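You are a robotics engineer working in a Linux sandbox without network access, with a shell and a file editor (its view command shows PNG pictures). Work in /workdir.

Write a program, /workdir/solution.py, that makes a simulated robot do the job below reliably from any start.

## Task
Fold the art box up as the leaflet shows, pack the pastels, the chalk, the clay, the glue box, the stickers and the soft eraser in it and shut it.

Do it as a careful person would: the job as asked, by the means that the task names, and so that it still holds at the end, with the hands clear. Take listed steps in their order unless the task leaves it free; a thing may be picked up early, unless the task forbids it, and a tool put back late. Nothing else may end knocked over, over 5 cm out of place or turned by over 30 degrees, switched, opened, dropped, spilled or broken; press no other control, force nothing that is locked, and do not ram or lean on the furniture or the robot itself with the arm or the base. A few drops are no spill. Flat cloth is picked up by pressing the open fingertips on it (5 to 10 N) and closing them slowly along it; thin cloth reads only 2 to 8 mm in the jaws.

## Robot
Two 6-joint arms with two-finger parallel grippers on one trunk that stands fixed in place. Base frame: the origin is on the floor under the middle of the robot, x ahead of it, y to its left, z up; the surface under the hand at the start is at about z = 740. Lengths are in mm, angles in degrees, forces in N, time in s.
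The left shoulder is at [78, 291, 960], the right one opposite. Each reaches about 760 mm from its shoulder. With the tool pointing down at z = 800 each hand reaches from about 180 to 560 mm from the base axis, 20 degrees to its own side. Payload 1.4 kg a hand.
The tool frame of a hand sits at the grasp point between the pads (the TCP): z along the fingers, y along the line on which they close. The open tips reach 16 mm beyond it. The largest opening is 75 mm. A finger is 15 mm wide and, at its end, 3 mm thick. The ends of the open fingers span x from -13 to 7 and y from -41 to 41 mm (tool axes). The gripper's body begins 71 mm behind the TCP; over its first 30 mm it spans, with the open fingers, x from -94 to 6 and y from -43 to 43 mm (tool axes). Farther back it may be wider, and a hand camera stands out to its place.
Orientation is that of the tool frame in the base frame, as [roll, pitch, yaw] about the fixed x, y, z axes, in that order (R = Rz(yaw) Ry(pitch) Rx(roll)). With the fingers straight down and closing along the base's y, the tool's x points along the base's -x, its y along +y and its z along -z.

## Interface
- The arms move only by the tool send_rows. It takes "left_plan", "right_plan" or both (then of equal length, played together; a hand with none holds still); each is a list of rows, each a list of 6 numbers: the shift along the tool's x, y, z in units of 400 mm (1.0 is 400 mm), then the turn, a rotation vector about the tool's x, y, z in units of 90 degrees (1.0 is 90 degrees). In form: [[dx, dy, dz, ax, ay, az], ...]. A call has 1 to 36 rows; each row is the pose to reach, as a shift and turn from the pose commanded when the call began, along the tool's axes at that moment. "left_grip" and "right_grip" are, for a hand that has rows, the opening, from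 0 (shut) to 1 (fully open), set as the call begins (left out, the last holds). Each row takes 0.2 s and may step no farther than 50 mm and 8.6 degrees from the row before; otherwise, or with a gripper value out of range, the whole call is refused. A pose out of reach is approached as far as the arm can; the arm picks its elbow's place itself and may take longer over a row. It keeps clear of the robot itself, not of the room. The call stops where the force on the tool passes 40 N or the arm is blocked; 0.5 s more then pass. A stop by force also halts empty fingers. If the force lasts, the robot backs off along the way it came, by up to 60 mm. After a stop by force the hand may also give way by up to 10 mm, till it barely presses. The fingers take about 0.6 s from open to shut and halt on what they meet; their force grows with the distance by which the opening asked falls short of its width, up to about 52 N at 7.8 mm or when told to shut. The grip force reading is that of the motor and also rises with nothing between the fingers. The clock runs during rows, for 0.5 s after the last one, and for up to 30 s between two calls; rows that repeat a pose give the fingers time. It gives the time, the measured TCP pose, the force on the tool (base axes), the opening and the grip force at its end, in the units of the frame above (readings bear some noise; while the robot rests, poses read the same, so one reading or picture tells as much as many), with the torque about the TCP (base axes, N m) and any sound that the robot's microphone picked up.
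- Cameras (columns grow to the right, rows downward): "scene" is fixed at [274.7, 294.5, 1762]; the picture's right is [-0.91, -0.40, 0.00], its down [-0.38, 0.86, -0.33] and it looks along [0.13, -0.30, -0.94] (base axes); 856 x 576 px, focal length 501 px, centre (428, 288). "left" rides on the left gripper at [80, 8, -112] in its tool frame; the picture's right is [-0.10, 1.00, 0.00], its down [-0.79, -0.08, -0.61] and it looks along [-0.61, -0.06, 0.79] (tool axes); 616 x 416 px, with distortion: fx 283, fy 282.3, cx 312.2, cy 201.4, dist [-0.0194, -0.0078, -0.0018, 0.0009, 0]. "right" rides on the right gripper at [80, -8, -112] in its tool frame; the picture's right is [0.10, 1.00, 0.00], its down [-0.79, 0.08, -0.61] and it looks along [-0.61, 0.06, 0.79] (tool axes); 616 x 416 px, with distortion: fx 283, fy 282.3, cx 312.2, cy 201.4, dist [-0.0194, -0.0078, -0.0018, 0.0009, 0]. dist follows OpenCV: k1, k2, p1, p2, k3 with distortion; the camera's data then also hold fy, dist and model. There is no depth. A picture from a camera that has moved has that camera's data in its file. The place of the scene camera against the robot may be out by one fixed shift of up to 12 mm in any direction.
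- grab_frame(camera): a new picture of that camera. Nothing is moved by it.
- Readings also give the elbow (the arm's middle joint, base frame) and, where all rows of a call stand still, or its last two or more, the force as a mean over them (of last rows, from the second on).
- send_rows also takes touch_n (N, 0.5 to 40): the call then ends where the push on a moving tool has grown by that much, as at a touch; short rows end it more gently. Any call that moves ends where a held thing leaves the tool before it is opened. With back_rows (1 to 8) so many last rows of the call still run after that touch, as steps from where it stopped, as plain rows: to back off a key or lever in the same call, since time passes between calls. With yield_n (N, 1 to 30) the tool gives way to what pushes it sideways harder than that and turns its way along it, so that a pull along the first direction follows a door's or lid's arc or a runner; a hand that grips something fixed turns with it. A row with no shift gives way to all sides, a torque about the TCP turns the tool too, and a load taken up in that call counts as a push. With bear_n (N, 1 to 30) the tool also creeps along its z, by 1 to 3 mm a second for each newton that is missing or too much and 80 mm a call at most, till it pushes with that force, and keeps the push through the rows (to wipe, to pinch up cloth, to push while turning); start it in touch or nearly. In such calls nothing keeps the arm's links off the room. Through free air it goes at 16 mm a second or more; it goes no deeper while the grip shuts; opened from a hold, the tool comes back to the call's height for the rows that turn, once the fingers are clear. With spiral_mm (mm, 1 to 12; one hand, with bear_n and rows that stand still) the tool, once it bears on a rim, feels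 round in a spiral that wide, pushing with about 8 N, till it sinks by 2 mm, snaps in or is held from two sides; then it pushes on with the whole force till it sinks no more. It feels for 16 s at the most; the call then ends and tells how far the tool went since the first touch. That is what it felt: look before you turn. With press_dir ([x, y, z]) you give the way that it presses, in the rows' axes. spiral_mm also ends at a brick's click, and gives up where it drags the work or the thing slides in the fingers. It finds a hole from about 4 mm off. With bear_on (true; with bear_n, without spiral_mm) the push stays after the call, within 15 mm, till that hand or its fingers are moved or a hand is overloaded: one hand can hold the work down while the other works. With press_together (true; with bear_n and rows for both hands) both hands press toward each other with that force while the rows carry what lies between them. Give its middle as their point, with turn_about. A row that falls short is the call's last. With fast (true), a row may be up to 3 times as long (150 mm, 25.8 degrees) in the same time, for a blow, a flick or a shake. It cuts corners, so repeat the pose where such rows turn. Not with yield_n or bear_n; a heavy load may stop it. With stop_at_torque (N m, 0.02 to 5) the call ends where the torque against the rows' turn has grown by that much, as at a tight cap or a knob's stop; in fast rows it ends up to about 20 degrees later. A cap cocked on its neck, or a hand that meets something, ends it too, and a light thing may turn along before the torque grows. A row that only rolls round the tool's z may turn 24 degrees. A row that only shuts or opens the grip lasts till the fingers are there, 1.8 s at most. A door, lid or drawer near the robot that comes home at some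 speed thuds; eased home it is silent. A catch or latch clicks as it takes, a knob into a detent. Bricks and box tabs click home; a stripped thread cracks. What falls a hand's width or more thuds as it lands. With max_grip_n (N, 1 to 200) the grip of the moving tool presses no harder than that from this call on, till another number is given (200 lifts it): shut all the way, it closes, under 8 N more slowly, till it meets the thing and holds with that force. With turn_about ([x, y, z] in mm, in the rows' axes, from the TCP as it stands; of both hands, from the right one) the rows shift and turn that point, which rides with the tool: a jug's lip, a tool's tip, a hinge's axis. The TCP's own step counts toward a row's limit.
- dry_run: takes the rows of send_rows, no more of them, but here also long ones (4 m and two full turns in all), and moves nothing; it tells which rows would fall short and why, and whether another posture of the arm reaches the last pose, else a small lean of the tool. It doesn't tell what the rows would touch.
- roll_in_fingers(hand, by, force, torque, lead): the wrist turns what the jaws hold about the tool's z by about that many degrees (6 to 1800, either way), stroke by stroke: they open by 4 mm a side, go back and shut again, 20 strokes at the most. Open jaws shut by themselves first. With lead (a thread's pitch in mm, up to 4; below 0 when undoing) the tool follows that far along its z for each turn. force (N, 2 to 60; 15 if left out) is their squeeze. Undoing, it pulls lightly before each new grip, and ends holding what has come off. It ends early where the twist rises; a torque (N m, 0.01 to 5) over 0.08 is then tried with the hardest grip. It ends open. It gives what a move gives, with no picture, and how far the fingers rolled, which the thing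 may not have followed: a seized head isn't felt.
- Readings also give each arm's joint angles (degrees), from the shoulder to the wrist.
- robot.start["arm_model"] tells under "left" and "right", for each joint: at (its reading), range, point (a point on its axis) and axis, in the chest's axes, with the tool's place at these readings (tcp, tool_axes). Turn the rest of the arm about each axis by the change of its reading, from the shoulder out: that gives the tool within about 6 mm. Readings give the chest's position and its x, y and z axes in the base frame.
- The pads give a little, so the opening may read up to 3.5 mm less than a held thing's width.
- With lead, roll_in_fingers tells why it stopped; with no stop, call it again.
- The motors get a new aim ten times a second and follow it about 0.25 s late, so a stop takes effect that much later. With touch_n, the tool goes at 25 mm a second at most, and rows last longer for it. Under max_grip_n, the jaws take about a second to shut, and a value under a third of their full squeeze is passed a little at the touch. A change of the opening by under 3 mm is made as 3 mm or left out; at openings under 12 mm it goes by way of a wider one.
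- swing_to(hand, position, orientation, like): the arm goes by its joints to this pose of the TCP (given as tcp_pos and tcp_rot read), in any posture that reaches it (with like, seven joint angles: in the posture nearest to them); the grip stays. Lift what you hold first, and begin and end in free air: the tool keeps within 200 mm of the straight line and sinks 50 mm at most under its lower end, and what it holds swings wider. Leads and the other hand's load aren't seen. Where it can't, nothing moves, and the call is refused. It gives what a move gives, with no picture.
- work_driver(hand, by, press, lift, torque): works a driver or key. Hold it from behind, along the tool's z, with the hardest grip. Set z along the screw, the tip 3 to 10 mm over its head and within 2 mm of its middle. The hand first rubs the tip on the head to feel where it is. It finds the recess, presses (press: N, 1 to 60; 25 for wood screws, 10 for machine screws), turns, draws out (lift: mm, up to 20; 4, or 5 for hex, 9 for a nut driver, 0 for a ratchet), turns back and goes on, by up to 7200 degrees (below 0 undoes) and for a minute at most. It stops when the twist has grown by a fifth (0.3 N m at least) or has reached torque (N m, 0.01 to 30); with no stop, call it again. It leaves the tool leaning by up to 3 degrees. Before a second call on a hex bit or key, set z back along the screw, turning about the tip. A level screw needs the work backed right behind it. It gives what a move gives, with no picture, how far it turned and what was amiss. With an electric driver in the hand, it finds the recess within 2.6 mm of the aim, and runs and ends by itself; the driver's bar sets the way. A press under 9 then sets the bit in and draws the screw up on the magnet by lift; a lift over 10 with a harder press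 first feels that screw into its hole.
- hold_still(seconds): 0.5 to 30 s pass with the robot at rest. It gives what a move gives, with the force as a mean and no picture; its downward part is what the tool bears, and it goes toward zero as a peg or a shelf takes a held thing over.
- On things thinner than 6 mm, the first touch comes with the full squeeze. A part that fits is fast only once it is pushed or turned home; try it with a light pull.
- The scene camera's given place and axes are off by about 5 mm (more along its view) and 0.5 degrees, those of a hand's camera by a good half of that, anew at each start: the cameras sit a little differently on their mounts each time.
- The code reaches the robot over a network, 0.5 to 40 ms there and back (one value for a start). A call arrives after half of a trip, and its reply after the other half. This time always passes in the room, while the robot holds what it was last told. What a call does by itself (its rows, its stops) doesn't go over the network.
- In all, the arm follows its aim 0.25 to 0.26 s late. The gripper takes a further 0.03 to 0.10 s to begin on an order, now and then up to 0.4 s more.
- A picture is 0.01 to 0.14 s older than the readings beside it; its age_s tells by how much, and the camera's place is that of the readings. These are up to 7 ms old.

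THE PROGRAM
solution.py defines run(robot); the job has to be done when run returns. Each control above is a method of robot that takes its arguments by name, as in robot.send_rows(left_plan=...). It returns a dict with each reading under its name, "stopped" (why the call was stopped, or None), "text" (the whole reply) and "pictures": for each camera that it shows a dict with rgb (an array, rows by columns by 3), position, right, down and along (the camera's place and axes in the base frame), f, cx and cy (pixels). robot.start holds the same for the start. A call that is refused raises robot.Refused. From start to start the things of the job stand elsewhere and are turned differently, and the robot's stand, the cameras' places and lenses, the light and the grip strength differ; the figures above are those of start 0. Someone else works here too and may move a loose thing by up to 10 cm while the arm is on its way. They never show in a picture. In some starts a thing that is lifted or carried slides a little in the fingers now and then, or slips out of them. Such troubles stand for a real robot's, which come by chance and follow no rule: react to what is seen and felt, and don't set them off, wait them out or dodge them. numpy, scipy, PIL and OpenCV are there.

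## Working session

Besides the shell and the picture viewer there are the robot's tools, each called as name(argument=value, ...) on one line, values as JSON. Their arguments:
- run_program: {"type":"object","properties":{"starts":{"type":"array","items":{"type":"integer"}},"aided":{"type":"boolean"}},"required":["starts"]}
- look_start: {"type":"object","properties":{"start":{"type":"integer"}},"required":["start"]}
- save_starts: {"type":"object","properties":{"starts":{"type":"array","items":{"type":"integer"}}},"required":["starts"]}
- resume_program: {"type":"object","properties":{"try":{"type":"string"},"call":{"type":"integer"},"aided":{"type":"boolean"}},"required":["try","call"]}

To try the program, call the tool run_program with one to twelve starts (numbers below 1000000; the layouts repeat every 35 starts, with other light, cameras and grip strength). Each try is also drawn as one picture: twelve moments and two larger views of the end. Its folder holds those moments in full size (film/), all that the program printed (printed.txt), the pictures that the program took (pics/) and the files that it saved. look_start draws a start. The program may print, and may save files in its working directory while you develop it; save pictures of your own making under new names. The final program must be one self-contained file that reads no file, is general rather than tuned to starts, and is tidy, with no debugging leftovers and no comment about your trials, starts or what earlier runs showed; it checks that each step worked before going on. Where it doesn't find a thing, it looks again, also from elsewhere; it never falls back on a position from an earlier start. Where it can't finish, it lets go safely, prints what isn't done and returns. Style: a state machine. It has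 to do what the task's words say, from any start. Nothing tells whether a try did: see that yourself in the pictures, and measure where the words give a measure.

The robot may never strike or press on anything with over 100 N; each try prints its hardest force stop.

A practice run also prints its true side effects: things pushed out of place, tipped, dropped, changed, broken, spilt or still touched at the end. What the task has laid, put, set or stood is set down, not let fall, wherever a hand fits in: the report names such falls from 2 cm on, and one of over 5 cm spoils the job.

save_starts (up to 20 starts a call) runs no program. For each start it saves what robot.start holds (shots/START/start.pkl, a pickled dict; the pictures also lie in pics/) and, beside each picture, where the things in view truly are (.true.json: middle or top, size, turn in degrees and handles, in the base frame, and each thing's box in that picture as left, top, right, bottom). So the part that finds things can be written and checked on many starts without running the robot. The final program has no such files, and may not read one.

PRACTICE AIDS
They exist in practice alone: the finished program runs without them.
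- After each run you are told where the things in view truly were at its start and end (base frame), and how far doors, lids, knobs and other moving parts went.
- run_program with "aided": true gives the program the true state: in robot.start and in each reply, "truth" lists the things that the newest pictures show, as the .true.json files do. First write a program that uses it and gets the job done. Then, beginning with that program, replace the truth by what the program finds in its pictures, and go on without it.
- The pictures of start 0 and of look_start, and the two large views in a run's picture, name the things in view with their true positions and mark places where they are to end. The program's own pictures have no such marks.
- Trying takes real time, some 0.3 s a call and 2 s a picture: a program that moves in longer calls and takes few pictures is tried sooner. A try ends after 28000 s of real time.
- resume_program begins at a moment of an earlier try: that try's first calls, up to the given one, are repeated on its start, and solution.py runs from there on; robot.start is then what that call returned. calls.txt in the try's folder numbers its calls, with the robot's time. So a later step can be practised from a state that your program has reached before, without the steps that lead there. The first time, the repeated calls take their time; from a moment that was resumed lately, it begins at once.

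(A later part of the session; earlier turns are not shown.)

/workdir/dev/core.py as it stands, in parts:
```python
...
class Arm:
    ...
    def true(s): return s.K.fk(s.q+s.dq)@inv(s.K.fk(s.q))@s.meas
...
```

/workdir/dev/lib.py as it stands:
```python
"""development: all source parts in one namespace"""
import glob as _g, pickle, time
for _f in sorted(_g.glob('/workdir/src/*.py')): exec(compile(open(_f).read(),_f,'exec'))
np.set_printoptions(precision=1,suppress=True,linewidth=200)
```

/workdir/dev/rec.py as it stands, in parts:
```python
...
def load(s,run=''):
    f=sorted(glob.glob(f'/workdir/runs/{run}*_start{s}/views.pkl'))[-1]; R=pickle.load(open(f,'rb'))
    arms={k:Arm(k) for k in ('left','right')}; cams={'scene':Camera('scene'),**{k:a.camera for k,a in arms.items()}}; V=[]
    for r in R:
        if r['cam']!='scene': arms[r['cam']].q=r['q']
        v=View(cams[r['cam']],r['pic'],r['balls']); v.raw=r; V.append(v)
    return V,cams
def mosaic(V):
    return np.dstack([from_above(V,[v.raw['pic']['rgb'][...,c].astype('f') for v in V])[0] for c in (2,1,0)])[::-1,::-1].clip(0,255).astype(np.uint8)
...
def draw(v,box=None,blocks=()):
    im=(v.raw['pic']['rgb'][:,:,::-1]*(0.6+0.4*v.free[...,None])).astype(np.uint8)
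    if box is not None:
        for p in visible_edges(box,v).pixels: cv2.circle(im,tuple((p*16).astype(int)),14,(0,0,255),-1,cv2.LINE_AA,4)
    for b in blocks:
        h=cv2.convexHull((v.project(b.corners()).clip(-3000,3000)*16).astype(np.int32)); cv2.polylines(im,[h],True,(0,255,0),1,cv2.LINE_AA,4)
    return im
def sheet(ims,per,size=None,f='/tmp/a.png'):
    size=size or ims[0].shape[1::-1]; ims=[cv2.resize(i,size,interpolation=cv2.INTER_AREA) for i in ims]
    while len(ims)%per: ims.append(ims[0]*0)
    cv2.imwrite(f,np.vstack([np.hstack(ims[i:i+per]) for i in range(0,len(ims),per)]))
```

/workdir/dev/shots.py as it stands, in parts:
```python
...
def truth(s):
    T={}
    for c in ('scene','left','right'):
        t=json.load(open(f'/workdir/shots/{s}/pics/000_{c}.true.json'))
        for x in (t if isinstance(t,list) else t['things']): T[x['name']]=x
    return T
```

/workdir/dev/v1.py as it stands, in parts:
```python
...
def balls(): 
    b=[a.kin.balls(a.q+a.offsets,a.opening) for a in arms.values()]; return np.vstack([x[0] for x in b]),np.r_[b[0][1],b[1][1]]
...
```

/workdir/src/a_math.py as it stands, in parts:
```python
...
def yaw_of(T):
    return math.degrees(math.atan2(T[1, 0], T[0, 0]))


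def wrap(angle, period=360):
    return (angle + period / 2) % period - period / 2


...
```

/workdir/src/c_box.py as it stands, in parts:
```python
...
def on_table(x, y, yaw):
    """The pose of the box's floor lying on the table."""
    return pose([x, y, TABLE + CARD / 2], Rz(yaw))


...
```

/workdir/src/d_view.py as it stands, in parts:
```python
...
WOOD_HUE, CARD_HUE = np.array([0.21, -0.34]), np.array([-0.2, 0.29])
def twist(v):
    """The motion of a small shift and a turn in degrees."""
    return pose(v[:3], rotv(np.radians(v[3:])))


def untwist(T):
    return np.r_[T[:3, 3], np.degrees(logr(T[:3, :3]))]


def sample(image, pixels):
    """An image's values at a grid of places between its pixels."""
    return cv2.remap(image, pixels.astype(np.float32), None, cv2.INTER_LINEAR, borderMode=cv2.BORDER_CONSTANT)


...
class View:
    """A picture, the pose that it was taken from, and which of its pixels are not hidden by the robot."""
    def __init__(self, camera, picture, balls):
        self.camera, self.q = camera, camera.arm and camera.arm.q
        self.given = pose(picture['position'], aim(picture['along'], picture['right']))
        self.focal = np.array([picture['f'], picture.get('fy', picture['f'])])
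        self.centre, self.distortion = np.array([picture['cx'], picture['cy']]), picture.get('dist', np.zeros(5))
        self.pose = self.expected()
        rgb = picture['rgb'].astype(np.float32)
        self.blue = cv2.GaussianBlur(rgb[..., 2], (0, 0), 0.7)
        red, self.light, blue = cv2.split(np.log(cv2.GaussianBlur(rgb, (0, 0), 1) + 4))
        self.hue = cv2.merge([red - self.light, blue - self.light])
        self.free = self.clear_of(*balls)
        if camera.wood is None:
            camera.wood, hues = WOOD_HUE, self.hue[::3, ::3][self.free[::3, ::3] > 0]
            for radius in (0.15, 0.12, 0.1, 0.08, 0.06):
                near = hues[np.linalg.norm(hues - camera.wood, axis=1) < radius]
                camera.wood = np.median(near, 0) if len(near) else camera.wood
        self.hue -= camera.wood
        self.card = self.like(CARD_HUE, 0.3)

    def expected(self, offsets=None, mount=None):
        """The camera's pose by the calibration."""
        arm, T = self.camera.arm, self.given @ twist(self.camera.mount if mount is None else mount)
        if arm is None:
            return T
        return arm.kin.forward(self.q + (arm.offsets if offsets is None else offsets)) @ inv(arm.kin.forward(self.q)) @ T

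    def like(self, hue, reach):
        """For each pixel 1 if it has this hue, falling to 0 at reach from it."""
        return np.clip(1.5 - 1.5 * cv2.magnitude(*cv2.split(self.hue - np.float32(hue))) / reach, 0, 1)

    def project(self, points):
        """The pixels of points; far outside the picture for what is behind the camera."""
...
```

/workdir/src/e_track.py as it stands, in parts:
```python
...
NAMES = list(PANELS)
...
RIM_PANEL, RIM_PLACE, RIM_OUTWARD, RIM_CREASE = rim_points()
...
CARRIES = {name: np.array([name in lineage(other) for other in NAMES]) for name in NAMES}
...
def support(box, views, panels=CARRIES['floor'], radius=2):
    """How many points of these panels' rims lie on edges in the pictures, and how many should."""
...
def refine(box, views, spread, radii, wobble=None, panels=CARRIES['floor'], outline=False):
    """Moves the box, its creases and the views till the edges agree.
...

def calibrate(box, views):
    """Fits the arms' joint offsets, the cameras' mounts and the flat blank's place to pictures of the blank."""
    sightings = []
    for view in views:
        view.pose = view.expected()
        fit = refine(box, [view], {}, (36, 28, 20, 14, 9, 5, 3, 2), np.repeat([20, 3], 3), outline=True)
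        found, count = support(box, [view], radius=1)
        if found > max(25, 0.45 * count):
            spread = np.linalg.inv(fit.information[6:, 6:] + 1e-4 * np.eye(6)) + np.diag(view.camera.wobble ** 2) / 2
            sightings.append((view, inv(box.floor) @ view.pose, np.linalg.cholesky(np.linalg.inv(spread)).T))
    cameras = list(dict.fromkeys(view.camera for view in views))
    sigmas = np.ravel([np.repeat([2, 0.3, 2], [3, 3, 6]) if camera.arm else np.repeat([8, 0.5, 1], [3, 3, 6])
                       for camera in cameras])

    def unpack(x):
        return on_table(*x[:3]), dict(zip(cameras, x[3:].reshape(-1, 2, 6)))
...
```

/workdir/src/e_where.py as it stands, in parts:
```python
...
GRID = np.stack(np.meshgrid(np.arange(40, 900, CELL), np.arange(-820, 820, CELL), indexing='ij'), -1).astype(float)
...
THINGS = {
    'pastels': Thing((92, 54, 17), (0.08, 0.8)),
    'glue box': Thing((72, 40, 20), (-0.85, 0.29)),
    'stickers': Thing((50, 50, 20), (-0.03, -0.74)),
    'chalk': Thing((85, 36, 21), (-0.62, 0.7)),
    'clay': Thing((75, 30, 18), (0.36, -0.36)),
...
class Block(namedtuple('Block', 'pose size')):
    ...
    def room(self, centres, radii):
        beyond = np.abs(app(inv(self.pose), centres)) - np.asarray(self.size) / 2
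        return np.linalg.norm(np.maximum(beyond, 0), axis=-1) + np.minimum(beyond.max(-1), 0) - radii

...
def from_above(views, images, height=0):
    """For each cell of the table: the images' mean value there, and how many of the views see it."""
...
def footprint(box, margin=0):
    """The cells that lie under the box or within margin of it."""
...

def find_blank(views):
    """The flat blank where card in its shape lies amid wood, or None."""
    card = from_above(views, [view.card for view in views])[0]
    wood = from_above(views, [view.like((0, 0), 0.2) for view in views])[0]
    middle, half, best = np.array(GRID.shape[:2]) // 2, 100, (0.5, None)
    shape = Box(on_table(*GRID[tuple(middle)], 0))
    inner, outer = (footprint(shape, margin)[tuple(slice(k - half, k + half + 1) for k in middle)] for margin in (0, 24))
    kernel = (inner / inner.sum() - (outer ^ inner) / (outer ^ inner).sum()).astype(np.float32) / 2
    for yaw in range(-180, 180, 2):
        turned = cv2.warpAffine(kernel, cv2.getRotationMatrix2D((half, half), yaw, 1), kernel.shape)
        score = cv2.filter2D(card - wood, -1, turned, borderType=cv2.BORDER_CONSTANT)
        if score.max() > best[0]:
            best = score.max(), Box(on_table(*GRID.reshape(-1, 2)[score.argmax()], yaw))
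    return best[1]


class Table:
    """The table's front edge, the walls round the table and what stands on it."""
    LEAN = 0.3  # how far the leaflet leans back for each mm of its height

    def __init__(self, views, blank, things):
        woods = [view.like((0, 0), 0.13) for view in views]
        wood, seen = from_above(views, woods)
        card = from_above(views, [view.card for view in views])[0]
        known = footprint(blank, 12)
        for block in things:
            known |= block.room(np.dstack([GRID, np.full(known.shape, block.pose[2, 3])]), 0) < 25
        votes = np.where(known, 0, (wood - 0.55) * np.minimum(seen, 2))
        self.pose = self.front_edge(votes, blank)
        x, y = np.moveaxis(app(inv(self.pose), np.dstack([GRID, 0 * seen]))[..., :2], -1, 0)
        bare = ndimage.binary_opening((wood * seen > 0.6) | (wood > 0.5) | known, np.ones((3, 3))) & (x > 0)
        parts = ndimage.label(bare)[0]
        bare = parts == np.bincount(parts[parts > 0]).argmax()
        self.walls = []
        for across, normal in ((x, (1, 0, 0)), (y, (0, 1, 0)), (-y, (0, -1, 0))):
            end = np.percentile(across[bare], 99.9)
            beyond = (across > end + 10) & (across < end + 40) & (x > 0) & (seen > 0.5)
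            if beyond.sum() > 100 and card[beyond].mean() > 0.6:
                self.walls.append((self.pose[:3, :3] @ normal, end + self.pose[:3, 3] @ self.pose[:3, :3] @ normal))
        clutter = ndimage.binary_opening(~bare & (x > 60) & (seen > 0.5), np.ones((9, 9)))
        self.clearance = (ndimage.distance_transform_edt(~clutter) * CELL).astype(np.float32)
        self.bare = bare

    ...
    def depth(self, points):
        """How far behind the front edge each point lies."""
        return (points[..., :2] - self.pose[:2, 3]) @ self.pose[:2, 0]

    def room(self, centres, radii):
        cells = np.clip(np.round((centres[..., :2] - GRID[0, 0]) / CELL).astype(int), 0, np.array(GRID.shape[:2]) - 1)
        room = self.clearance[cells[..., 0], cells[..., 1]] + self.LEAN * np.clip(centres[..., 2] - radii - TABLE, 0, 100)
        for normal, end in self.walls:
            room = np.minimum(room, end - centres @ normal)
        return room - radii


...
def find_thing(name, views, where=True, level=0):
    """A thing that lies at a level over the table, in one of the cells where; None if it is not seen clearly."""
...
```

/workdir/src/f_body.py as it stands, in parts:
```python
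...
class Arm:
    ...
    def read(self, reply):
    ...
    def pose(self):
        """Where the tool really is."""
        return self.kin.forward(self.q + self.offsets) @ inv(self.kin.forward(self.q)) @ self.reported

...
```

View /tmp/a.png

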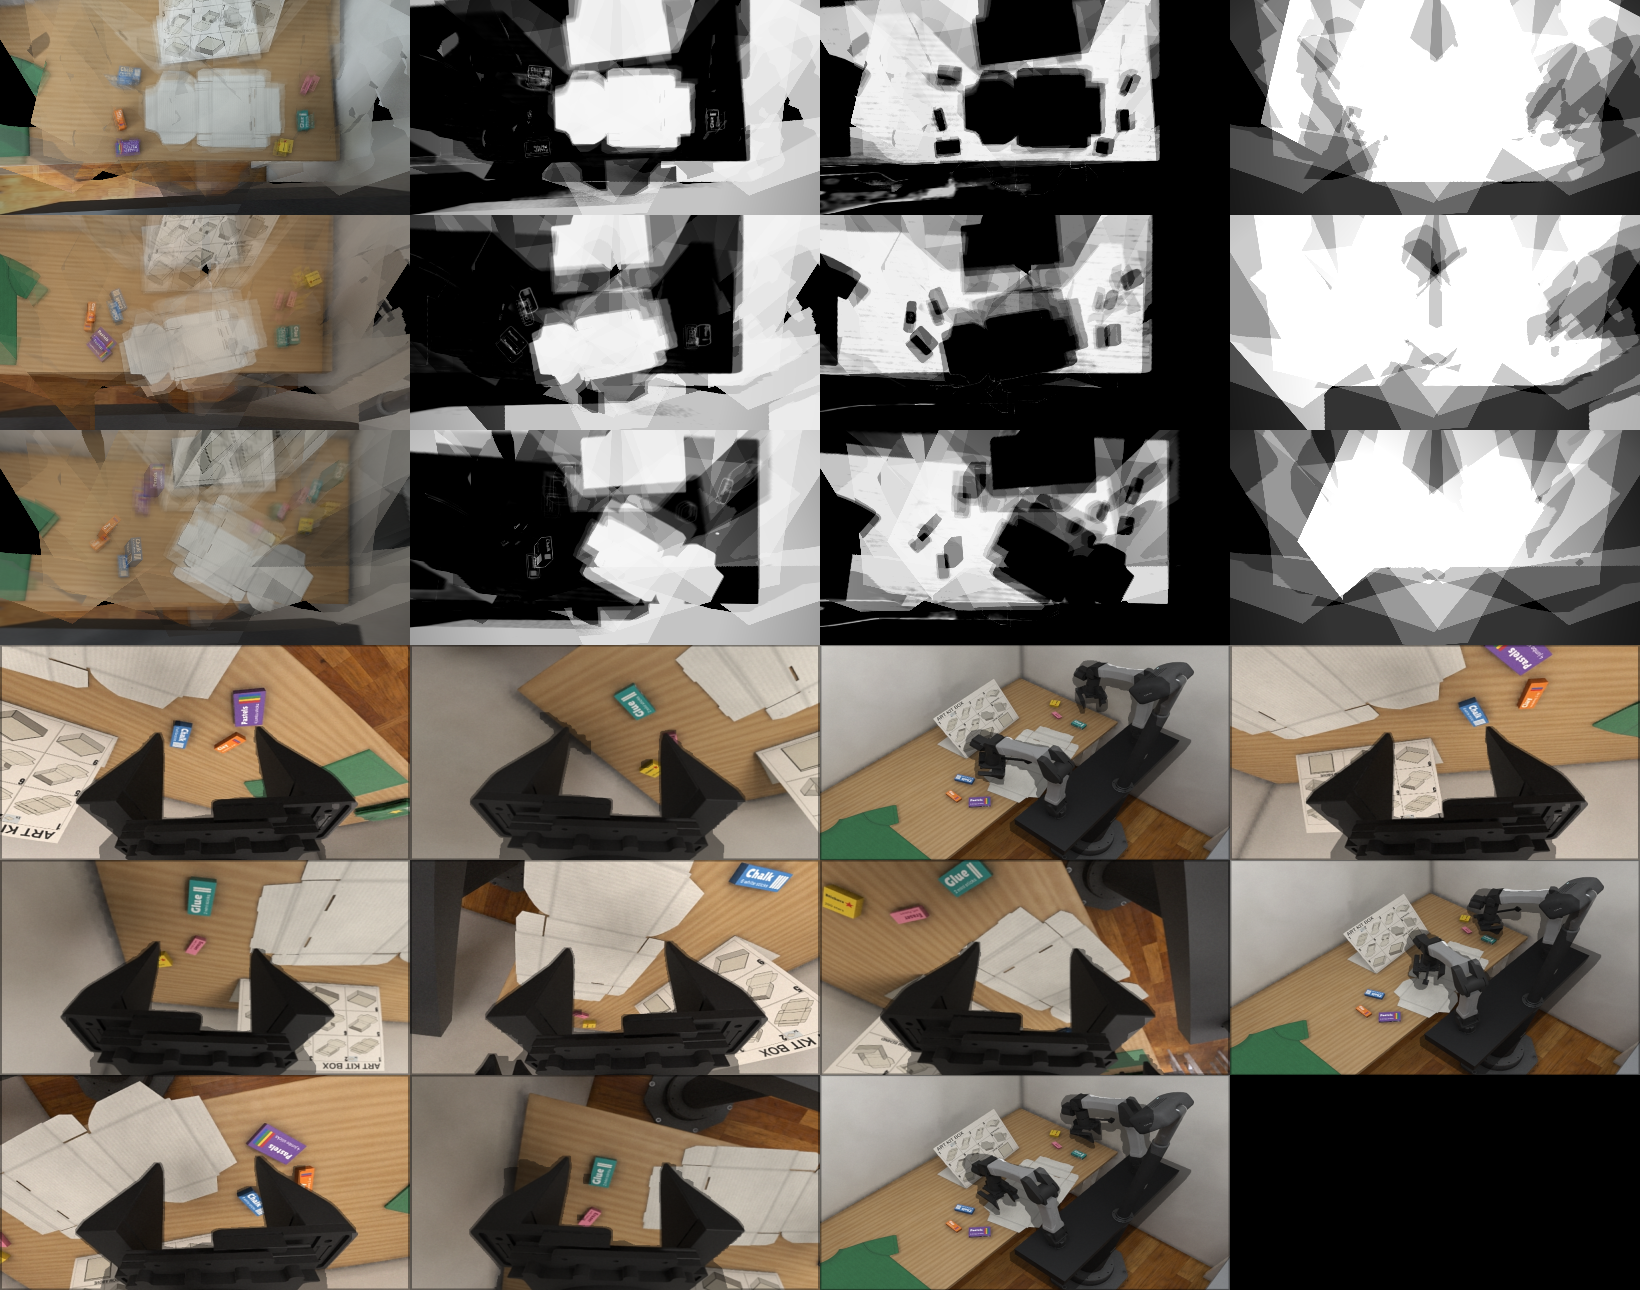

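```bash
cd /workdir; python3 - <<'E'
p='src/e_track.py'; s=open(p).read()
s=s.replace('''def calibrate(box, views):
    """Fits the arms' joint offsets, the cameras' mounts and the flat blank's place to pictures of the blank."""
    sightings = []
    for view in views:
        view.pose = view.expected()
        fit = refine(box, [view], {}, (36, 28, 20, 14, 9, 5, 3, 2), np.repeat([20, 3], 3), outline=True)
        found, count = support(box, [view], radius=1)
        if found > max(25, 0.45 * count):''','''def swivel(box, view, most):
    """The turn of a view's camera that best puts card within the flat blank's outline and wood beyond it, and its score."""
    frames = np.array([box[name] for name in NAMES])[RIM_PANEL]
    inner, outer = (np.einsum('nij,nj->ni', frames[:, :3, :3], RIM_PLACE + way * RIM_OUTWARD) + frames[:, :3, 3]
                    for way in (-10, 10))
    rim = np.flatnonzero(box.room(outer, 0) > 4)[::2]
    angles = np.array(list(itertools.product(np.linspace(-most, most, 13), repeat=3)))
    turns = Rotation.from_rotvec(angles, degrees=True).as_matrix()
    evidence = cv2.GaussianBlur((view.card - view.like((0, 0), 0.2)) * view.free, (0, 0), 2)
    inner, outer = (sample(evidence, view.project(app(view.pose, app(inv(view.pose), points[rim]) @ turns)))
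                    for points in (inner, outer))
    scores = (np.minimum(inner, -outer) + np.minimum(inner, 0)).sum(1) - 3 * ((angles / most) ** 2).sum(1)
    return pose(R=turns[scores.argmax()]), scores.max()


def calibrate(box, views, doubt):
    """Fits the arms' joint offsets, the cameras' mounts and the flat blank's place to pictures of the blank.

    doubt is how many degrees off the views may be.
    """
    sightings = []
    for view in views:
        view.pose = view.expected()
        view.pose = view.pose @ swivel(box, view, doubt)[0]
        fit = refine(box, [view], {}, (20, 14, 9, 6, 4, 2, 2), np.repeat([20, 3], 3), outline=True)
        found, count = support(box, [view], radius=1)
        if found > max(25, 0.65 * count):''')
open(p,'w').write(s)
p='src/e_where.py'; s=open(p).read()
old=s[s.index("    middle, half, best ="):s.index("class Table:")]
new='''    middle, half, guesses = np.array(GRID.shape[:2]) // 2, 100, []
    shape = Box(on_table(*GRID[tuple(middle)], 0))
    inner, outer = (footprint(shape, margin)[tuple(slice(k - half, k + half + 1) for k in middle)] for margin in (0, 30))
    kernel = (inner / inner.sum() - (outer ^ inner) / (outer ^ inner).sum()).astype(np.float32)
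    for yaw in range(-180, 180, 3):
        turned = cv2.warpAffine(kernel, cv2.getRotationMatrix2D((half, half), yaw, 1), kernel.shape)
        score = cv2.filter2D(card - wood, -1, turned, borderType=cv2.BORDER_CONSTANT) * (GRID[..., 0] < 650)
        guesses.append((score.max(), *GRID.reshape(-1, 2)[score.argmax()], yaw))
    best = max(guesses)
    reverse = max(guess for guess in guesses if abs(wrap(guess[3] - best[3])) > 120)
    boxes = [Box(on_table(*guess[1:])) for guess in (best, reverse)]
    scores = [sum(swivel(box, view, 9)[1] for view in views) for box in boxes]
    return boxes[np.argmax(scores)] if max(scores) > 8 * len(views) else None


'''
s=s.replace(old,new); open(p,'w').write(s)
E
cat > dev/v4.py <<'E'
from rec import *
import sys
ims=[]
for s in map(int,sys.argv[1:]):
    A,c=load(s); V=A[:11]; T=shots.truth(s%35); t=time.time(); box=find_blank(V); tb=T['art box']
    def err(): return (box.floor[:2,3]-tb['centre'][:2],round(wrap(yaw_of(box.floor)-tb['yaw']),1))
    print(s,err(),[round(swivel(box,v,9)[1]) for v in V],time.time()-t)
    for d,W in ((9,V),(4,V),(2,A)):
        box,good=calibrate(box,W,d); print('  ',len(good),len(W),err(),c['left'].arm.offsets,c['left'].mount,c['right'].arm.offsets,c['right'].mount,c['scene'].mount,round(time.time()-t))
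    print('  ',' '.join('%d/%d'%support(box,[v],radius=2) for v in A))
    B={n:find_thing(n,A) for n in THINGS}; print('  ',[(n[:4],b and (*(b.pose[:2,3]-T[n]['centre'][:2]).round().astype(int).tolist(),round(wrap(yaw_of(b.pose)-T[n]['yaw'],90 if n=='stickers' else 180)),b.size[2])) for n,b in B.items() if n in T],round(time.time()-t))
    tab=Table(A,box,[b for b in B.values() if b]); print('  ',tab.pose[:2,3],yaw_of(tab.pose),tab.walls,round(time.time()-t))
    P=np.dstack([GRID,np.full(GRID.shape[:2],750)]); m=mosaic(A).copy(); r=tab.room(P,0)[::-1,::-1]; m[r<=0]//=2; m[(r<=0),2]+=100; m[abs(tab.depth(P))[::-1,::-1]<2.5]=(0,255,0); ims.append(m)
sheet(ims,3,(615,322))
E
cd dev; python3 v4.py 25 14 8
```

```text
25 (array([ 3., -1.]), 0.0) [39, 37, 83, 69, 38, 51, 47, 57, 77, 53, 74] 3.4377663135528564
   11 11 (array([1.8, 0.8]), -0.3) [ 0.4  0.2 -0.6 -0.3  0.7 -1.9] [0.4 2.5 0.3 0.  0.  0. ] [-0.  -0.4  1.1 -2.2  0.5  2.5] [-0.5  0.6  0.1 -0.2 -0.1  0. ] [-4.4  3.3 18.7 -0.1  0.  -0.3] 6
   11 11 (array([1.8, 0.8]), -0.3) [ 0.4  0.2 -0.6 -0.3  0.7 -1.9] [0.4 2.5 0.3 0.  0.  0. ] [-0.  -0.4  1.1 -2.3  0.5  2.5] [-0.5  0.5  0.1 -0.2 -0.1  0. ] [-4.5  3.8 18.8 -0.1  0.  -0.3] 7
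   27 27 (array([1. , 1.8]), -0.4) [-0.1  0.2  0.2 -0.5  0.8 -2.6] [-0.8  5.1  0.  -0.2  0.1  0.2] [ 0.4 -0.3  0.6 -1.3  0.7  2.9] [-1.4 -0.5  2.  -0.4 -0.   0.2] [-5.3  4.6 18.3 -0.1  0.  -0.2] 12
   83/93 108/114 348/363 238/251 207/218 214/231 243/259 258/272 227/250 236/252 348/363 165/172 297/327 144/150 85/88 171/183 120/125 244/260 179/189 272/283 299/317 103/132 96/99 217/230 204/216 139/144 134/141
   [('past', (-2, 5, -1, 17)), ('glue', (1, 2, 2, 20)), ('stic', (1, 1, 1, 20)), ('chal', (-1, 3, -3, 21)), ('clay', (-1, 4, 1, 18)), ('soft', (0, 3, -1, 16))] 15
   [ 257.  -109.2] 0.0 [(array([ 0., -1.,  0.]), np.float64(544.0))] 16
14 (array([ 17., -20.]), -1.0) [36, 25, 28, 36, 30, -6, 27, 27, -26, 32, 25] 3.0734751224517822
   11 11 (array([ 2.3, -6.1]), -1.4) [ 1.3 -2.2  2.  -4.5  0.8  3.1] [ 0.6  1.2  1.1 -0.   0.2  0. ] [-0.2  1.4 -0.8  1.6  1.3  0.7] [ 0.7 -0.9 -2.6  0.2 -0.  -0. ] [-9.4  0.  13.  -0.6  0.3  1. ] 6
   11 11 (array([ 1.7, -5.5]), -1.3) [ 1.2 -2.3  2.  -4.4  0.8  3.1] [ 0.5  1.2  1.2 -0.   0.2  0. ] [-0.2  1.5 -0.9  1.7  1.3  0.7] [ 0.8 -0.7 -2.6  0.2 -0.  -0. ] [-10.6  -0.7  13.2  -0.6   0.4   1. ] 7
   11 11 (array([ 1.6, -5.4]), -1.3) [ 1.2 -2.3  2.  -4.4  0.8  3. ] [ 0.5  1.2  1.2 -0.   0.2  0. ] [-0.2  1.5 -0.9  1.7  1.3  0.7] [ 0.8 -0.7 -2.6  0.2 -0.  -0. ] [-10.9  -0.9  13.2  -0.6   0.4   1. ] 9
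   112/116 69/73 174/187 161/167 149/163 243/254 238/255 151/165 217/227 182/194 195/208
   [('past', (10, -5, -1, 17)), ('glue', (-4, -5, -1, 20)), ('stic', (-6, -6, 1, 20)), ('chal', (10, -10, -2, 21)), ('clay', (12, -9, 0, 18)), ('soft', (-4, -5, -2, 16))] 10
   [255.7 -10.8] -1.0 [(array([-0., -1.,  0.]), np.float64(474.9740133429802))] 11Traceback (most recent call last):
  File "/workdir/dev/v4.py", line 7, in <module>
    print(s,err(),[round(swivel(box,v,9)[1]) for v in V],time.time()-t)
            ~~~^^
  File "/workdir/dev/v4.py", line 6, in err
    def err(): return (box.floor[:2,3]-tb['centre'][:2],round(wrap(yaw_of(box.floor)-tb['yaw']),1))
                       ^^^^^^^^^
AttributeError: 'NoneType' object has no attribute 'floor'
```

View /tmp/a.png

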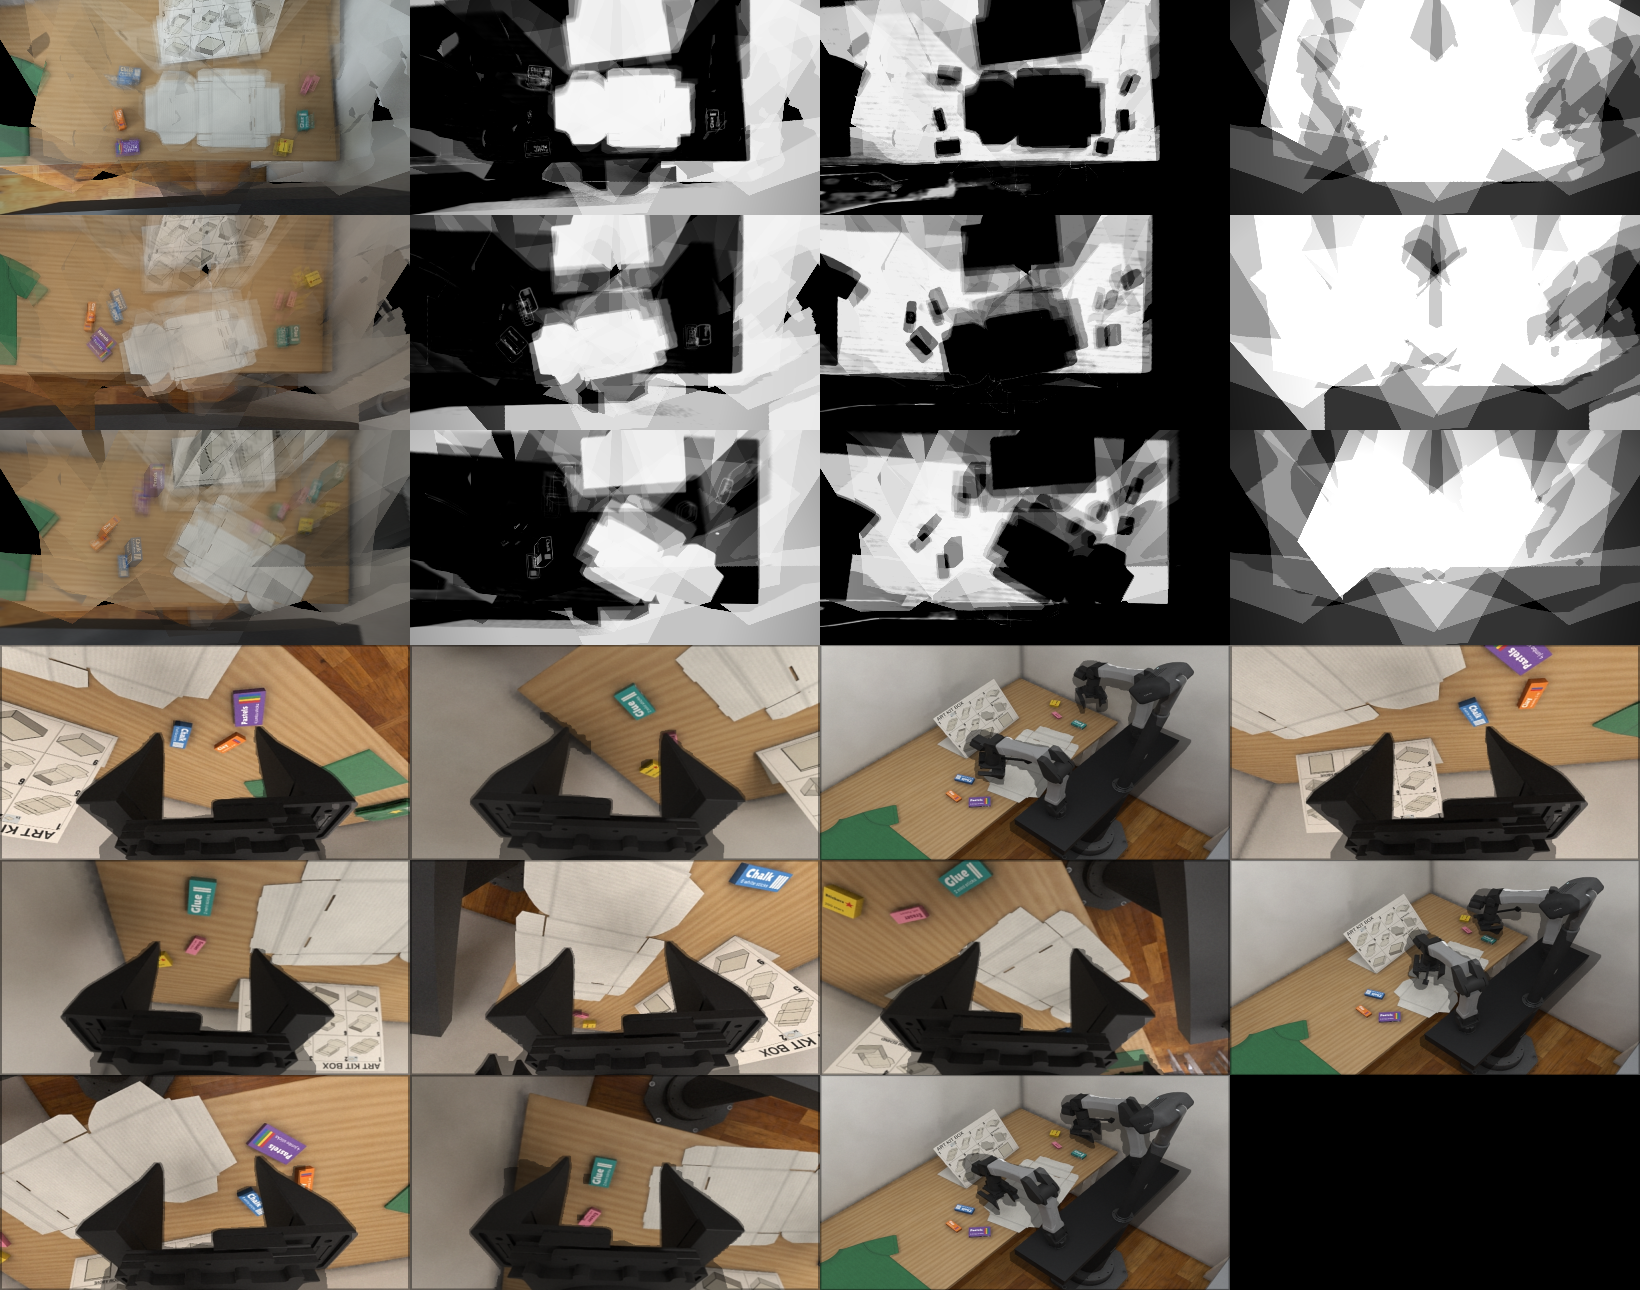

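```bash
cd /workdir; python3 - <<'E'
p='src/e_where.py'; s=open(p).read()
s=s.replace('''    scores = [sum(swivel(box, view, 9)[1] for view in views) for box in boxes]
    return boxes[np.argmax(scores)] if max(scores) > 8 * len(views) else None
''','''    return max(boxes, key=lambda box: sum(swivel(box, view, 9)[1] for view in views))
''').replace('"""The flat blank where card in its shape lies amid wood, or None."""','"""The flat blank, at the place that looks most like card of its shape amid wood."""')
open(p,'w').write(s)
E
cd dev; python3 v4.py 8 25 14 | head -7
```

```text
8 (array([ -62., -126.]), -164.0) [10, -15, -2, -2, -24, -27, -38, -2, -23, -38, -2] 3.0371603965759277
   0 11 (array([ -62., -126.]), -164.0) [0. 0. 0. 0. 0. 0.] [0. 0. 0. 0. 0. 0.] [0. 0. 0. 0. 0. 0.] [0. 0. 0. 0. 0. 0.] [0. 0. 0. 0. 0. 0.] 4
   0 11 (array([ -62., -126.]), -164.0) [0. 0. 0. 0. 0. 0.] [0. 0. 0. 0. 0. 0.] [0. 0. 0. 0. 0. 0.] [0. 0. 0. 0. 0. 0.] [0. 0. 0. 0. 0. 0.] 5
   0 11 (array([ -62., -126.]), -164.0) [0. 0. 0. 0. 0. 0.] [0. 0. 0. 0. 0. 0.] [0. 0. 0. 0. 0. 0.] [0. 0. 0. 0. 0. 0.] [0. 0. 0. 0. 0. 0.] 6
   6/36 27/145 44/189 44/138 42/175 69/269 42/220 46/189 26/146 41/260 44/189
   [('past', None), ('glue', None), ('stic', None), ('chal', None), ('clay', None), ('soft', None)] 7
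   [ 347.1 -216.4] 25.0 [(array([0.9, 0.4, 0. ]), np.float64(1053.5108137100774)), (array([ 0.4, -0.9,  0. ]), np.float64(889.6039612292982))] 7
```

```bash
cd /workdir; python3 - <<'E'
p='src/d_view.py'; s=open(p).read()
s=s.replace('''        self.card = self.like(CARD_HUE, 0.3)
''','''        self.card, self.wood = self.like(CARD_HUE, 0.3), self.like((0, 0), 0.15)
        self.light -= np.median(np.r_[self.light[::4, ::4][self.wood[::4, ::4] > 0.9], 4.8])
        self.lit_card = self.card * np.clip(self.light / 0.15 + 1, 0, 1)
''')
open(p,'w').write(s)
p='src/e_track.py'; s=open(p).read()
s=s.replace("(view.card - view.like((0, 0), 0.2)) * view.free","(view.lit_card - view.wood) * view.free")
s=s.replace("scores = (np.minimum(inner, -outer) + np.minimum(inner, 0)).sum(1)","scores = (np.minimum(inner, -outer) + np.minimum(inner, 0)).sum(1)")
open(p,'w').write(s)
p='src/e_where.py'; s=open(p).read()
s=s.replace('''    card = from_above(views, [view.card for view in views])[0]
    wood = from_above(views, [view.like((0, 0), 0.2) for view in views])[0]
''','''    evidence = from_above(views, [view.lit_card - view.wood for view in views])[0]
''').replace("cv2.filter2D(card - wood,","cv2.filter2D(evidence,")
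s=s.replace('''    best = max(guesses)
    reverse = max(guess for guess in guesses if abs(wrap(guess[3] - best[3])) > 120)
    boxes = [Box(on_table(*guess[1:])) for guess in (best, reverse)]
''','''    boxes = []
    for _ in range(4):
        best = max(guesses); print(best)
        boxes.append(Box(on_table(*best[1:])))
        guesses = [guess for guess in guesses if abs(wrap(guess[3] - best[3])) > 12]
    print([sum(swivel(box, view, 9)[1] for view in views) for box in boxes])
''')
s=s.replace('''        woods = [view.like((0, 0), 0.13) for view in views]
        wood, seen = from_above(views, woods)''','''        wood, seen = from_above(views, [view.wood for view in views])''')
open(p,'w').write(s)
E
cd dev; python3 v4.py 8 25 14 
```

```text
(np.float32(0.91400063), np.float64(384.0), np.float64(-80.0), 159)
(np.float32(0.9020083), np.float64(344.0), np.float64(-216.0), -12)
(np.float32(0.8625317), np.float64(380.0), np.float64(-76.0), 174)
(np.float32(0.841222), np.float64(328.0), np.float64(-220.0), -27)
[np.float64(194.650840666766), np.float64(-133.21036554127932), np.float64(-209.1351818392674), np.float64(137.1278798331817)]
8 (array([-26.,  10.]), 7.0) [12, 53, -2, 19, 44, -25, 45, -2, -4, 57, -2] 6.968930244445801
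   4 11 (array([1.9, 0.2]), 0.4) [ 0. -0. -0.  0. -0. -0.] [-0.  0. -0.  0.  0. -0.] [ 0.3 -0.5  0.5 -1.1  0.  -1. ] [-0.3  0.2 -1.3  0.1 -0.  -0. ] [0. 0. 0. 0. 0. 0.] 8
   11 11 (array([ 9.2, -3.3]), -0.4) [-0.4 -1.5  1.  -4.9 -3.6 -0.8] [ 0.8 -0.1  1.8 -0.1 -0.  -0.1] [-0.3  0.4 -0.5 -1.1  0.1 -0.8] [-0.3 -0.1 -1.6  0.1 -0.  -0. ] [-6.9  3.1  7.4 -0.3  0.5  0.4] 11
   11 11 (array([ 9.4, -3.5]), -0.4) [-0.4 -1.4  1.1 -5.  -3.6 -0.9] [ 0.8 -0.2  1.8 -0.2 -0.1 -0.1] [-0.3  0.4 -0.5 -1.1  0.1 -0.8] [-0.3 -0.1 -1.6  0.1 -0.  -0. ] [-6.7  3.1  7.4 -0.3  0.5  0.5] 13
   27/30 143/151 174/218 132/147 170/184 265/295 203/229 174/218 143/153 245/264 173/218
   [('past', (15, -8, -2, 17)), ('glue', (4, 0, -14, 20)), ('stic', (12, -3, 28, 20)), ('chal', (14, -5, -3, 21)), ('clay', (16, -6, 1, 18)), ('soft', (7, -3, -5, 16))] 14
   [216.5 -91.7] -0.5 [(array([-0., -1.,  0.]), np.float64(576.8546704247582))] 15
(np.float32(1.4286487), np.float64(464.0), np.float64(-112.0), 0)
(np.float32(1.2233065), np.float64(460.0), np.float64(36.0), -180)
(np.float32(1.0358796), np.float64(472.0), np.float64(-116.0), 15)
(np.float32(1.0027702), np.float64(448.0), np.float64(40.0), -165)
[np.float64(626.271863301595), np.float64(27.66609859466553), np.float64(-245.74103792508444), np.float64(-300.50884437561035)]
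25 (array([ 3., -1.]), 0.0) [39, 37, 80, 70, 37, 57, 46, 59, 76, 50, 76] 7.41675877571106
   11 11 (array([1.8, 0.8]), -0.3) [ 0.4  0.2 -0.6 -0.3  0.7 -1.9] [0.4 2.5 0.3 0.  0.  0. ] [-0.  -0.4  1.1 -2.2  0.5  2.5] [-0.5  0.6  0.1 -0.2 -0.1  0. ] [-4.4  3.3 18.7 -0.1  0.  -0.3] 10
   11 11 (array([1.8, 0.8]), -0.3) [ 0.4  0.2 -0.6 -0.3  0.7 -1.9] [0.4 2.5 0.3 0.  0.  0. ] [-0.  -0.4  1.1 -2.3  0.5  2.5] [-0.5  0.5  0.1 -0.2 -0.1  0. ] [-4.5  3.8 18.8 -0.1  0.  -0.3] 11
   27 27 (array([1. , 1.8]), -0.4) [-0.1  0.2  0.2 -0.5  0.8 -2.6] [-0.8  5.1  0.  -0.2  0.1  0.2] [ 0.4 -0.3  0.6 -1.3  0.7  2.9] [-1.4 -0.5  2.  -0.4 -0.   0.2] [-5.3  4.6 18.3 -0.1  0.  -0.2] 16
   83/93 108/114 348/363 238/251 207/218 214/231 243/259 258/272 227/250 236/252 348/363 165/172 297/327 144/150 85/88 171/183 120/125 244/260 179/189 272/283 299/317 103/132 96/99 217/230 204/216 139/144 134/141
   [('past', (-2, 5, -1, 17)), ('glue', (1, 2, 2, 20)), ('stic', (1, 1, 1, 20)), ('chal', (-1, 3, -3, 21)), ('clay', (-1, 4, 1, 18)), ('soft', (0, 3, -1, 16))] 19
   [ 257.  -109.2] 0.0 [(array([ 0., -1.,  0.]), np.float64(544.0))] 20
(np.float32(0.89714473), np.float64(360.0), np.float64(116.0), -165)
(np.float32(0.89600825), np.float64(372.0), np.float64(-16.0), 12)
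(np.float32(0.84151095), np.float64(372.0), np.float64(132.0), -180)
(np.float32(0.83617586), np.float64(360.0), np.float64(-20.0), -3)
[np.float64(62.837726240356766), np.float64(253.86811707578212), np.float64(-66.67132309700051), np.float64(-30.155670169100638)]
14 (array([-31.,  -8.]), -1.0) [42, 22, -3, 49, 22, 41, 32, -3, 25, 29, -3] 7.406839609146118
   8 11 (array([  0.8, -16.1]), -3.2) [ 2.6 -0.  -0.5 -4.2  0.7  2.7] [-0.2  0.8  0.   0.1  0.1  0. ] [-1.8 -0.5  1.1  1.9  1.3  0.9] [ 0.2 -0.  -1.7  0.1 -0.1 -0. ] [0. 0. 0. 0. 0. 0.] 10
   11 11 (array([ 2.1, -6.7]), -1.6) [ 1.4 -1.9  1.6 -4.5  0.8  3. ] [ 0.4  1.1  0.9 -0.   0.2  0. ] [-0.4  1.3 -0.7  1.7  1.3  0.8] [ 0.7 -0.6 -2.5  0.2 -0.  -0. ] [-4.7 -1.3 11.3 -0.6  0.2  1.3] 12
   11 11 (array([ 1.8, -5.7]), -1.4) [ 1.2 -2.2  1.9 -4.5  0.8  3. ] [ 0.5  1.1  1.1 -0.   0.2  0. ] [-0.2  1.4 -0.8  1.7  1.3  0.7] [ 0.8 -0.6 -2.6  0.2 -0.  -0. ] [-9.4 -1.2 12.8 -0.6  0.3  1. ] 13
   112/116 69/73 175/188 161/167 149/163 243/254 238/255 151/165 217/227 182/194 196/208
   [('past', (10, -5, -1, 17)), ('glue', (-4, -5, -1, 20)), ('stic', (-6, -6, 1, 20)), ('chal', (10, -10, -2, 21)), ('clay', (12, -9, 0, 18)), ('soft', (-5, -5, -2, 16))] 15
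   [255.8 -11.1] -1.0 [(array([-0., -1.,  0.]), np.float64(476.20135802062964))] 16
```

```bash
cd /workdir; python3 - <<'E'
p='src/e_where.py'; s=open(p).read()
old=s[s.index("def find_blank("):s.index("class Table:")]
new='''def blank_guesses(views):
    """The places that look like card of the flat blank's shape amid wood, the likeliest first."""
    middle, half, boxes = np.array(GRID.shape[:2]) // 2, 100, []
    shape = Box(on_table(*GRID[tuple(middle)], 0))
    inner, outer = (footprint(shape, margin)[tuple(slice(k - half, k + half + 1) for k in middle)] for margin in (0, 30))
    kernel = (inner / inner.sum() - (outer ^ inner) / (outer ^ inner).sum()).astype(np.float32)
    for names in (['scene'], ['left'], ['right'], ['scene', 'left', 'right']):
        some = [view for view in views if view.camera.name in names]
        evidence, guesses = from_above(some, [view.lit_card - view.wood for view in some])[0], []
        for yaw in range(-180, 180, 4):
            turned = cv2.warpAffine(kernel, cv2.getRotationMatrix2D((half, half), yaw, 1), kernel.shape)
            score = cv2.filter2D(evidence, -1, turned, borderType=cv2.BORDER_CONSTANT) * (GRID[..., 0] < 650)
            guesses.append((score.max(), *GRID.reshape(-1, 2)[score.argmax()], yaw))
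        best = max(guesses)
        reverse = max(guess for guess in guesses if abs(wrap(guess[3] - best[3])) > 120)
        boxes += [Box(on_table(*guess[1:])) for guess in (best, reverse)]
    return sorted(boxes, key=lambda box: -sum(max(swivel(box, view, 10)[1], 0) for view in views))


def find_blank(views):
    """The flat blank, with the cameras calibrated on it; None if the pictures do not bear out any guess."""
    for box in blank_guesses(views)[:4]:
        for view in views:
            view.camera.mount = np.zeros(6)
            if view.camera.arm:
                view.camera.arm.offsets = np.zeros(6)
        for doubt in (10, 6, 3):
            box, sighted = calibrate(box, views, doubt)
        if len(sighted) > 0.6 * len(views):
            return box
    return None


'''
s=s.replace(old,new); open(p,'w').write(s)
p='src/e_track.py'; s=open(p).read()
s=s.replace('''def swivel(box''','''def seek(box, views, ranges):
    """The box with some creases at those of their angles in ranges that the pictures bear out best."""
    panels = np.any([CARRIES[name] for name in ranges], 0)

    def score(candidate):
        found, count = support(candidate, views, panels, radius=4)
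        return found - 0.55 * count - 0.1 * sum(abs(candidate.angles[name] - box.angles[name]) for name in ranges)

    return max((box.but(**dict(zip(ranges, angles))) for angles in itertools.product(*ranges.values())), key=score)


def swivel(box''')
open(p,'w').write(s)
E
cat > dev/v5.py <<'E'
"""tracker on recorded snaps of start 25"""
from rec import *
import sys,os
if not os.path.exists('/tmp/cal25.pkl'):
    A,c=load(25,'038'); box=find_blank(A[:11]); calibrate(box,A,2); pickle.dump(c,open('/tmp/cal25.pkl','wb'))
c=pickle.load(open('/tmp/cal25.pkl','rb'))
def views(run,n):
    d=pickle.load(open(f'/workdir/runs/{run}_start25/snap_{n:02d}.pkl','rb')); B=[]
    for k in ('left','right'):
        a=c[k].arm; a.q=d['arms'][k][0]; B.append(a.kin.balls(a.q+a.offsets,d['arms'][k][2]))
    B=[np.concatenate(p) for p in zip(*B)]; V=[]
    for k,p in d['pics'].items(): v=View(c[k],p,B); v.raw=dict(pic=p); V.append(v)
    return V,d
ims=[]; FL=np.array([4,4,.3,.2,.2,1.5])
for run,n,unknown in (('035',1,dict(near=range(0,120,3))),('035',3,dict(near=range(0,120,3))),('035',7,dict(near_front_ear=range(-40,130,3))),('035',10,dict(front=range(0,100,3))),('037',3,dict(near_back_ear=range(-40,130,3))),('037',12,dict(back=range(0,70,5),lid=range(-40,30,5))),('037',14,dict(back=range(0,70,5),lid=range(-40,30,5)))):
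    V,d=views(run,n); box=Box(d['B'],{**d['box'][1],**d['ang']}); true=box; box=box.but(box.floor@twist([5,-4,0,0,0,1.5]),**{k:40 if k!='lid' else 0 for k in unknown}); t=time.time()
    known=~np.any([CARRIES[k] for k in unknown],0)
    box=refine(box,V,{'floor':FL},(12,8,5,3),panels=known).box
    box=seek(box,V,unknown); sk={k:box.angles[k] for k in unknown}
    f=refine(box,V,{'floor':FL/2,**{k:2 for k in NAMES[1:]},**{k:6 for k in unknown}},(6,4,3,2)); box=f.box
    print(run,n,untwist(inv(true.floor)@box.floor),sk,{k:(round(box.angles[k]),round(true.angles[k]),round(f.spread[k],1)) for k in NAMES[1:] if k in unknown or abs(box.angles[k]-true.angles[k])>2},['%d/%d'%support(box,[v]) for v in V],round(time.time()-t,1))
    if n in (10,12,14): ims+=[draw(v,box)[80:496,120:736] if not v.camera.arm else draw(v,box) for v in V]
sheet(ims,3)
E
cd dev; python3 v5.py
```

```text
035 1 [ 1.2  2.3 -0.1 -0.1  0.1  0.2] {'near': 54} {'near': (57, 62, np.float64(0.5))} ['227/282', '201/238', '220/251'] 0.2
035 3 [-1.2  2.2 -0.1  0.2  0.   0.1] {'near': 84} {'near': (87, 86, np.float64(0.3))} ['210/243', '113/171', '215/254'] 0.2
035 7 [-1.1  2.1 -0.1  0.   0.  -0.1] {'near_front_ear': 29} {'near_front_ear': (31, 30, np.float64(0.7))} ['228/258', '124/182', '111/138'] 0.1
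035 10 [-0.5  2.6 -0.1 -0.1  0.1  0.2] {'front': 39} {'front': (41, 42, np.float64(1.1))} ['360/411', '146/214', '149/183'] 0.1
037 3 [-0.6  1.6  0.1  0.1 -0.   0.1] {'near_back_ear': 92} {'near_back_ear': (92, 91, np.float64(0.9))} ['255/285', '147/186', '100/135'] 0.2
037 12 [ 0.5  2.1 -0.   0.  -0.   0.3] {'back': 30, 'lid': -10} {'back': (24, 47, np.float64(0.9)), 'lid': (-2, 0, np.float64(1.1))} ['407/460', '113/138', '89/122'] 0.6
037 14 [ 1.   1.7  0.   0.  -0.   0.2] {'back': 30, 'lid': -10} {'back': (24, 45, np.float64(0.9)), 'lid': (-2, 0, np.float64(1.2))} ['362/419', '188/221', '89/121'] 0.6
```

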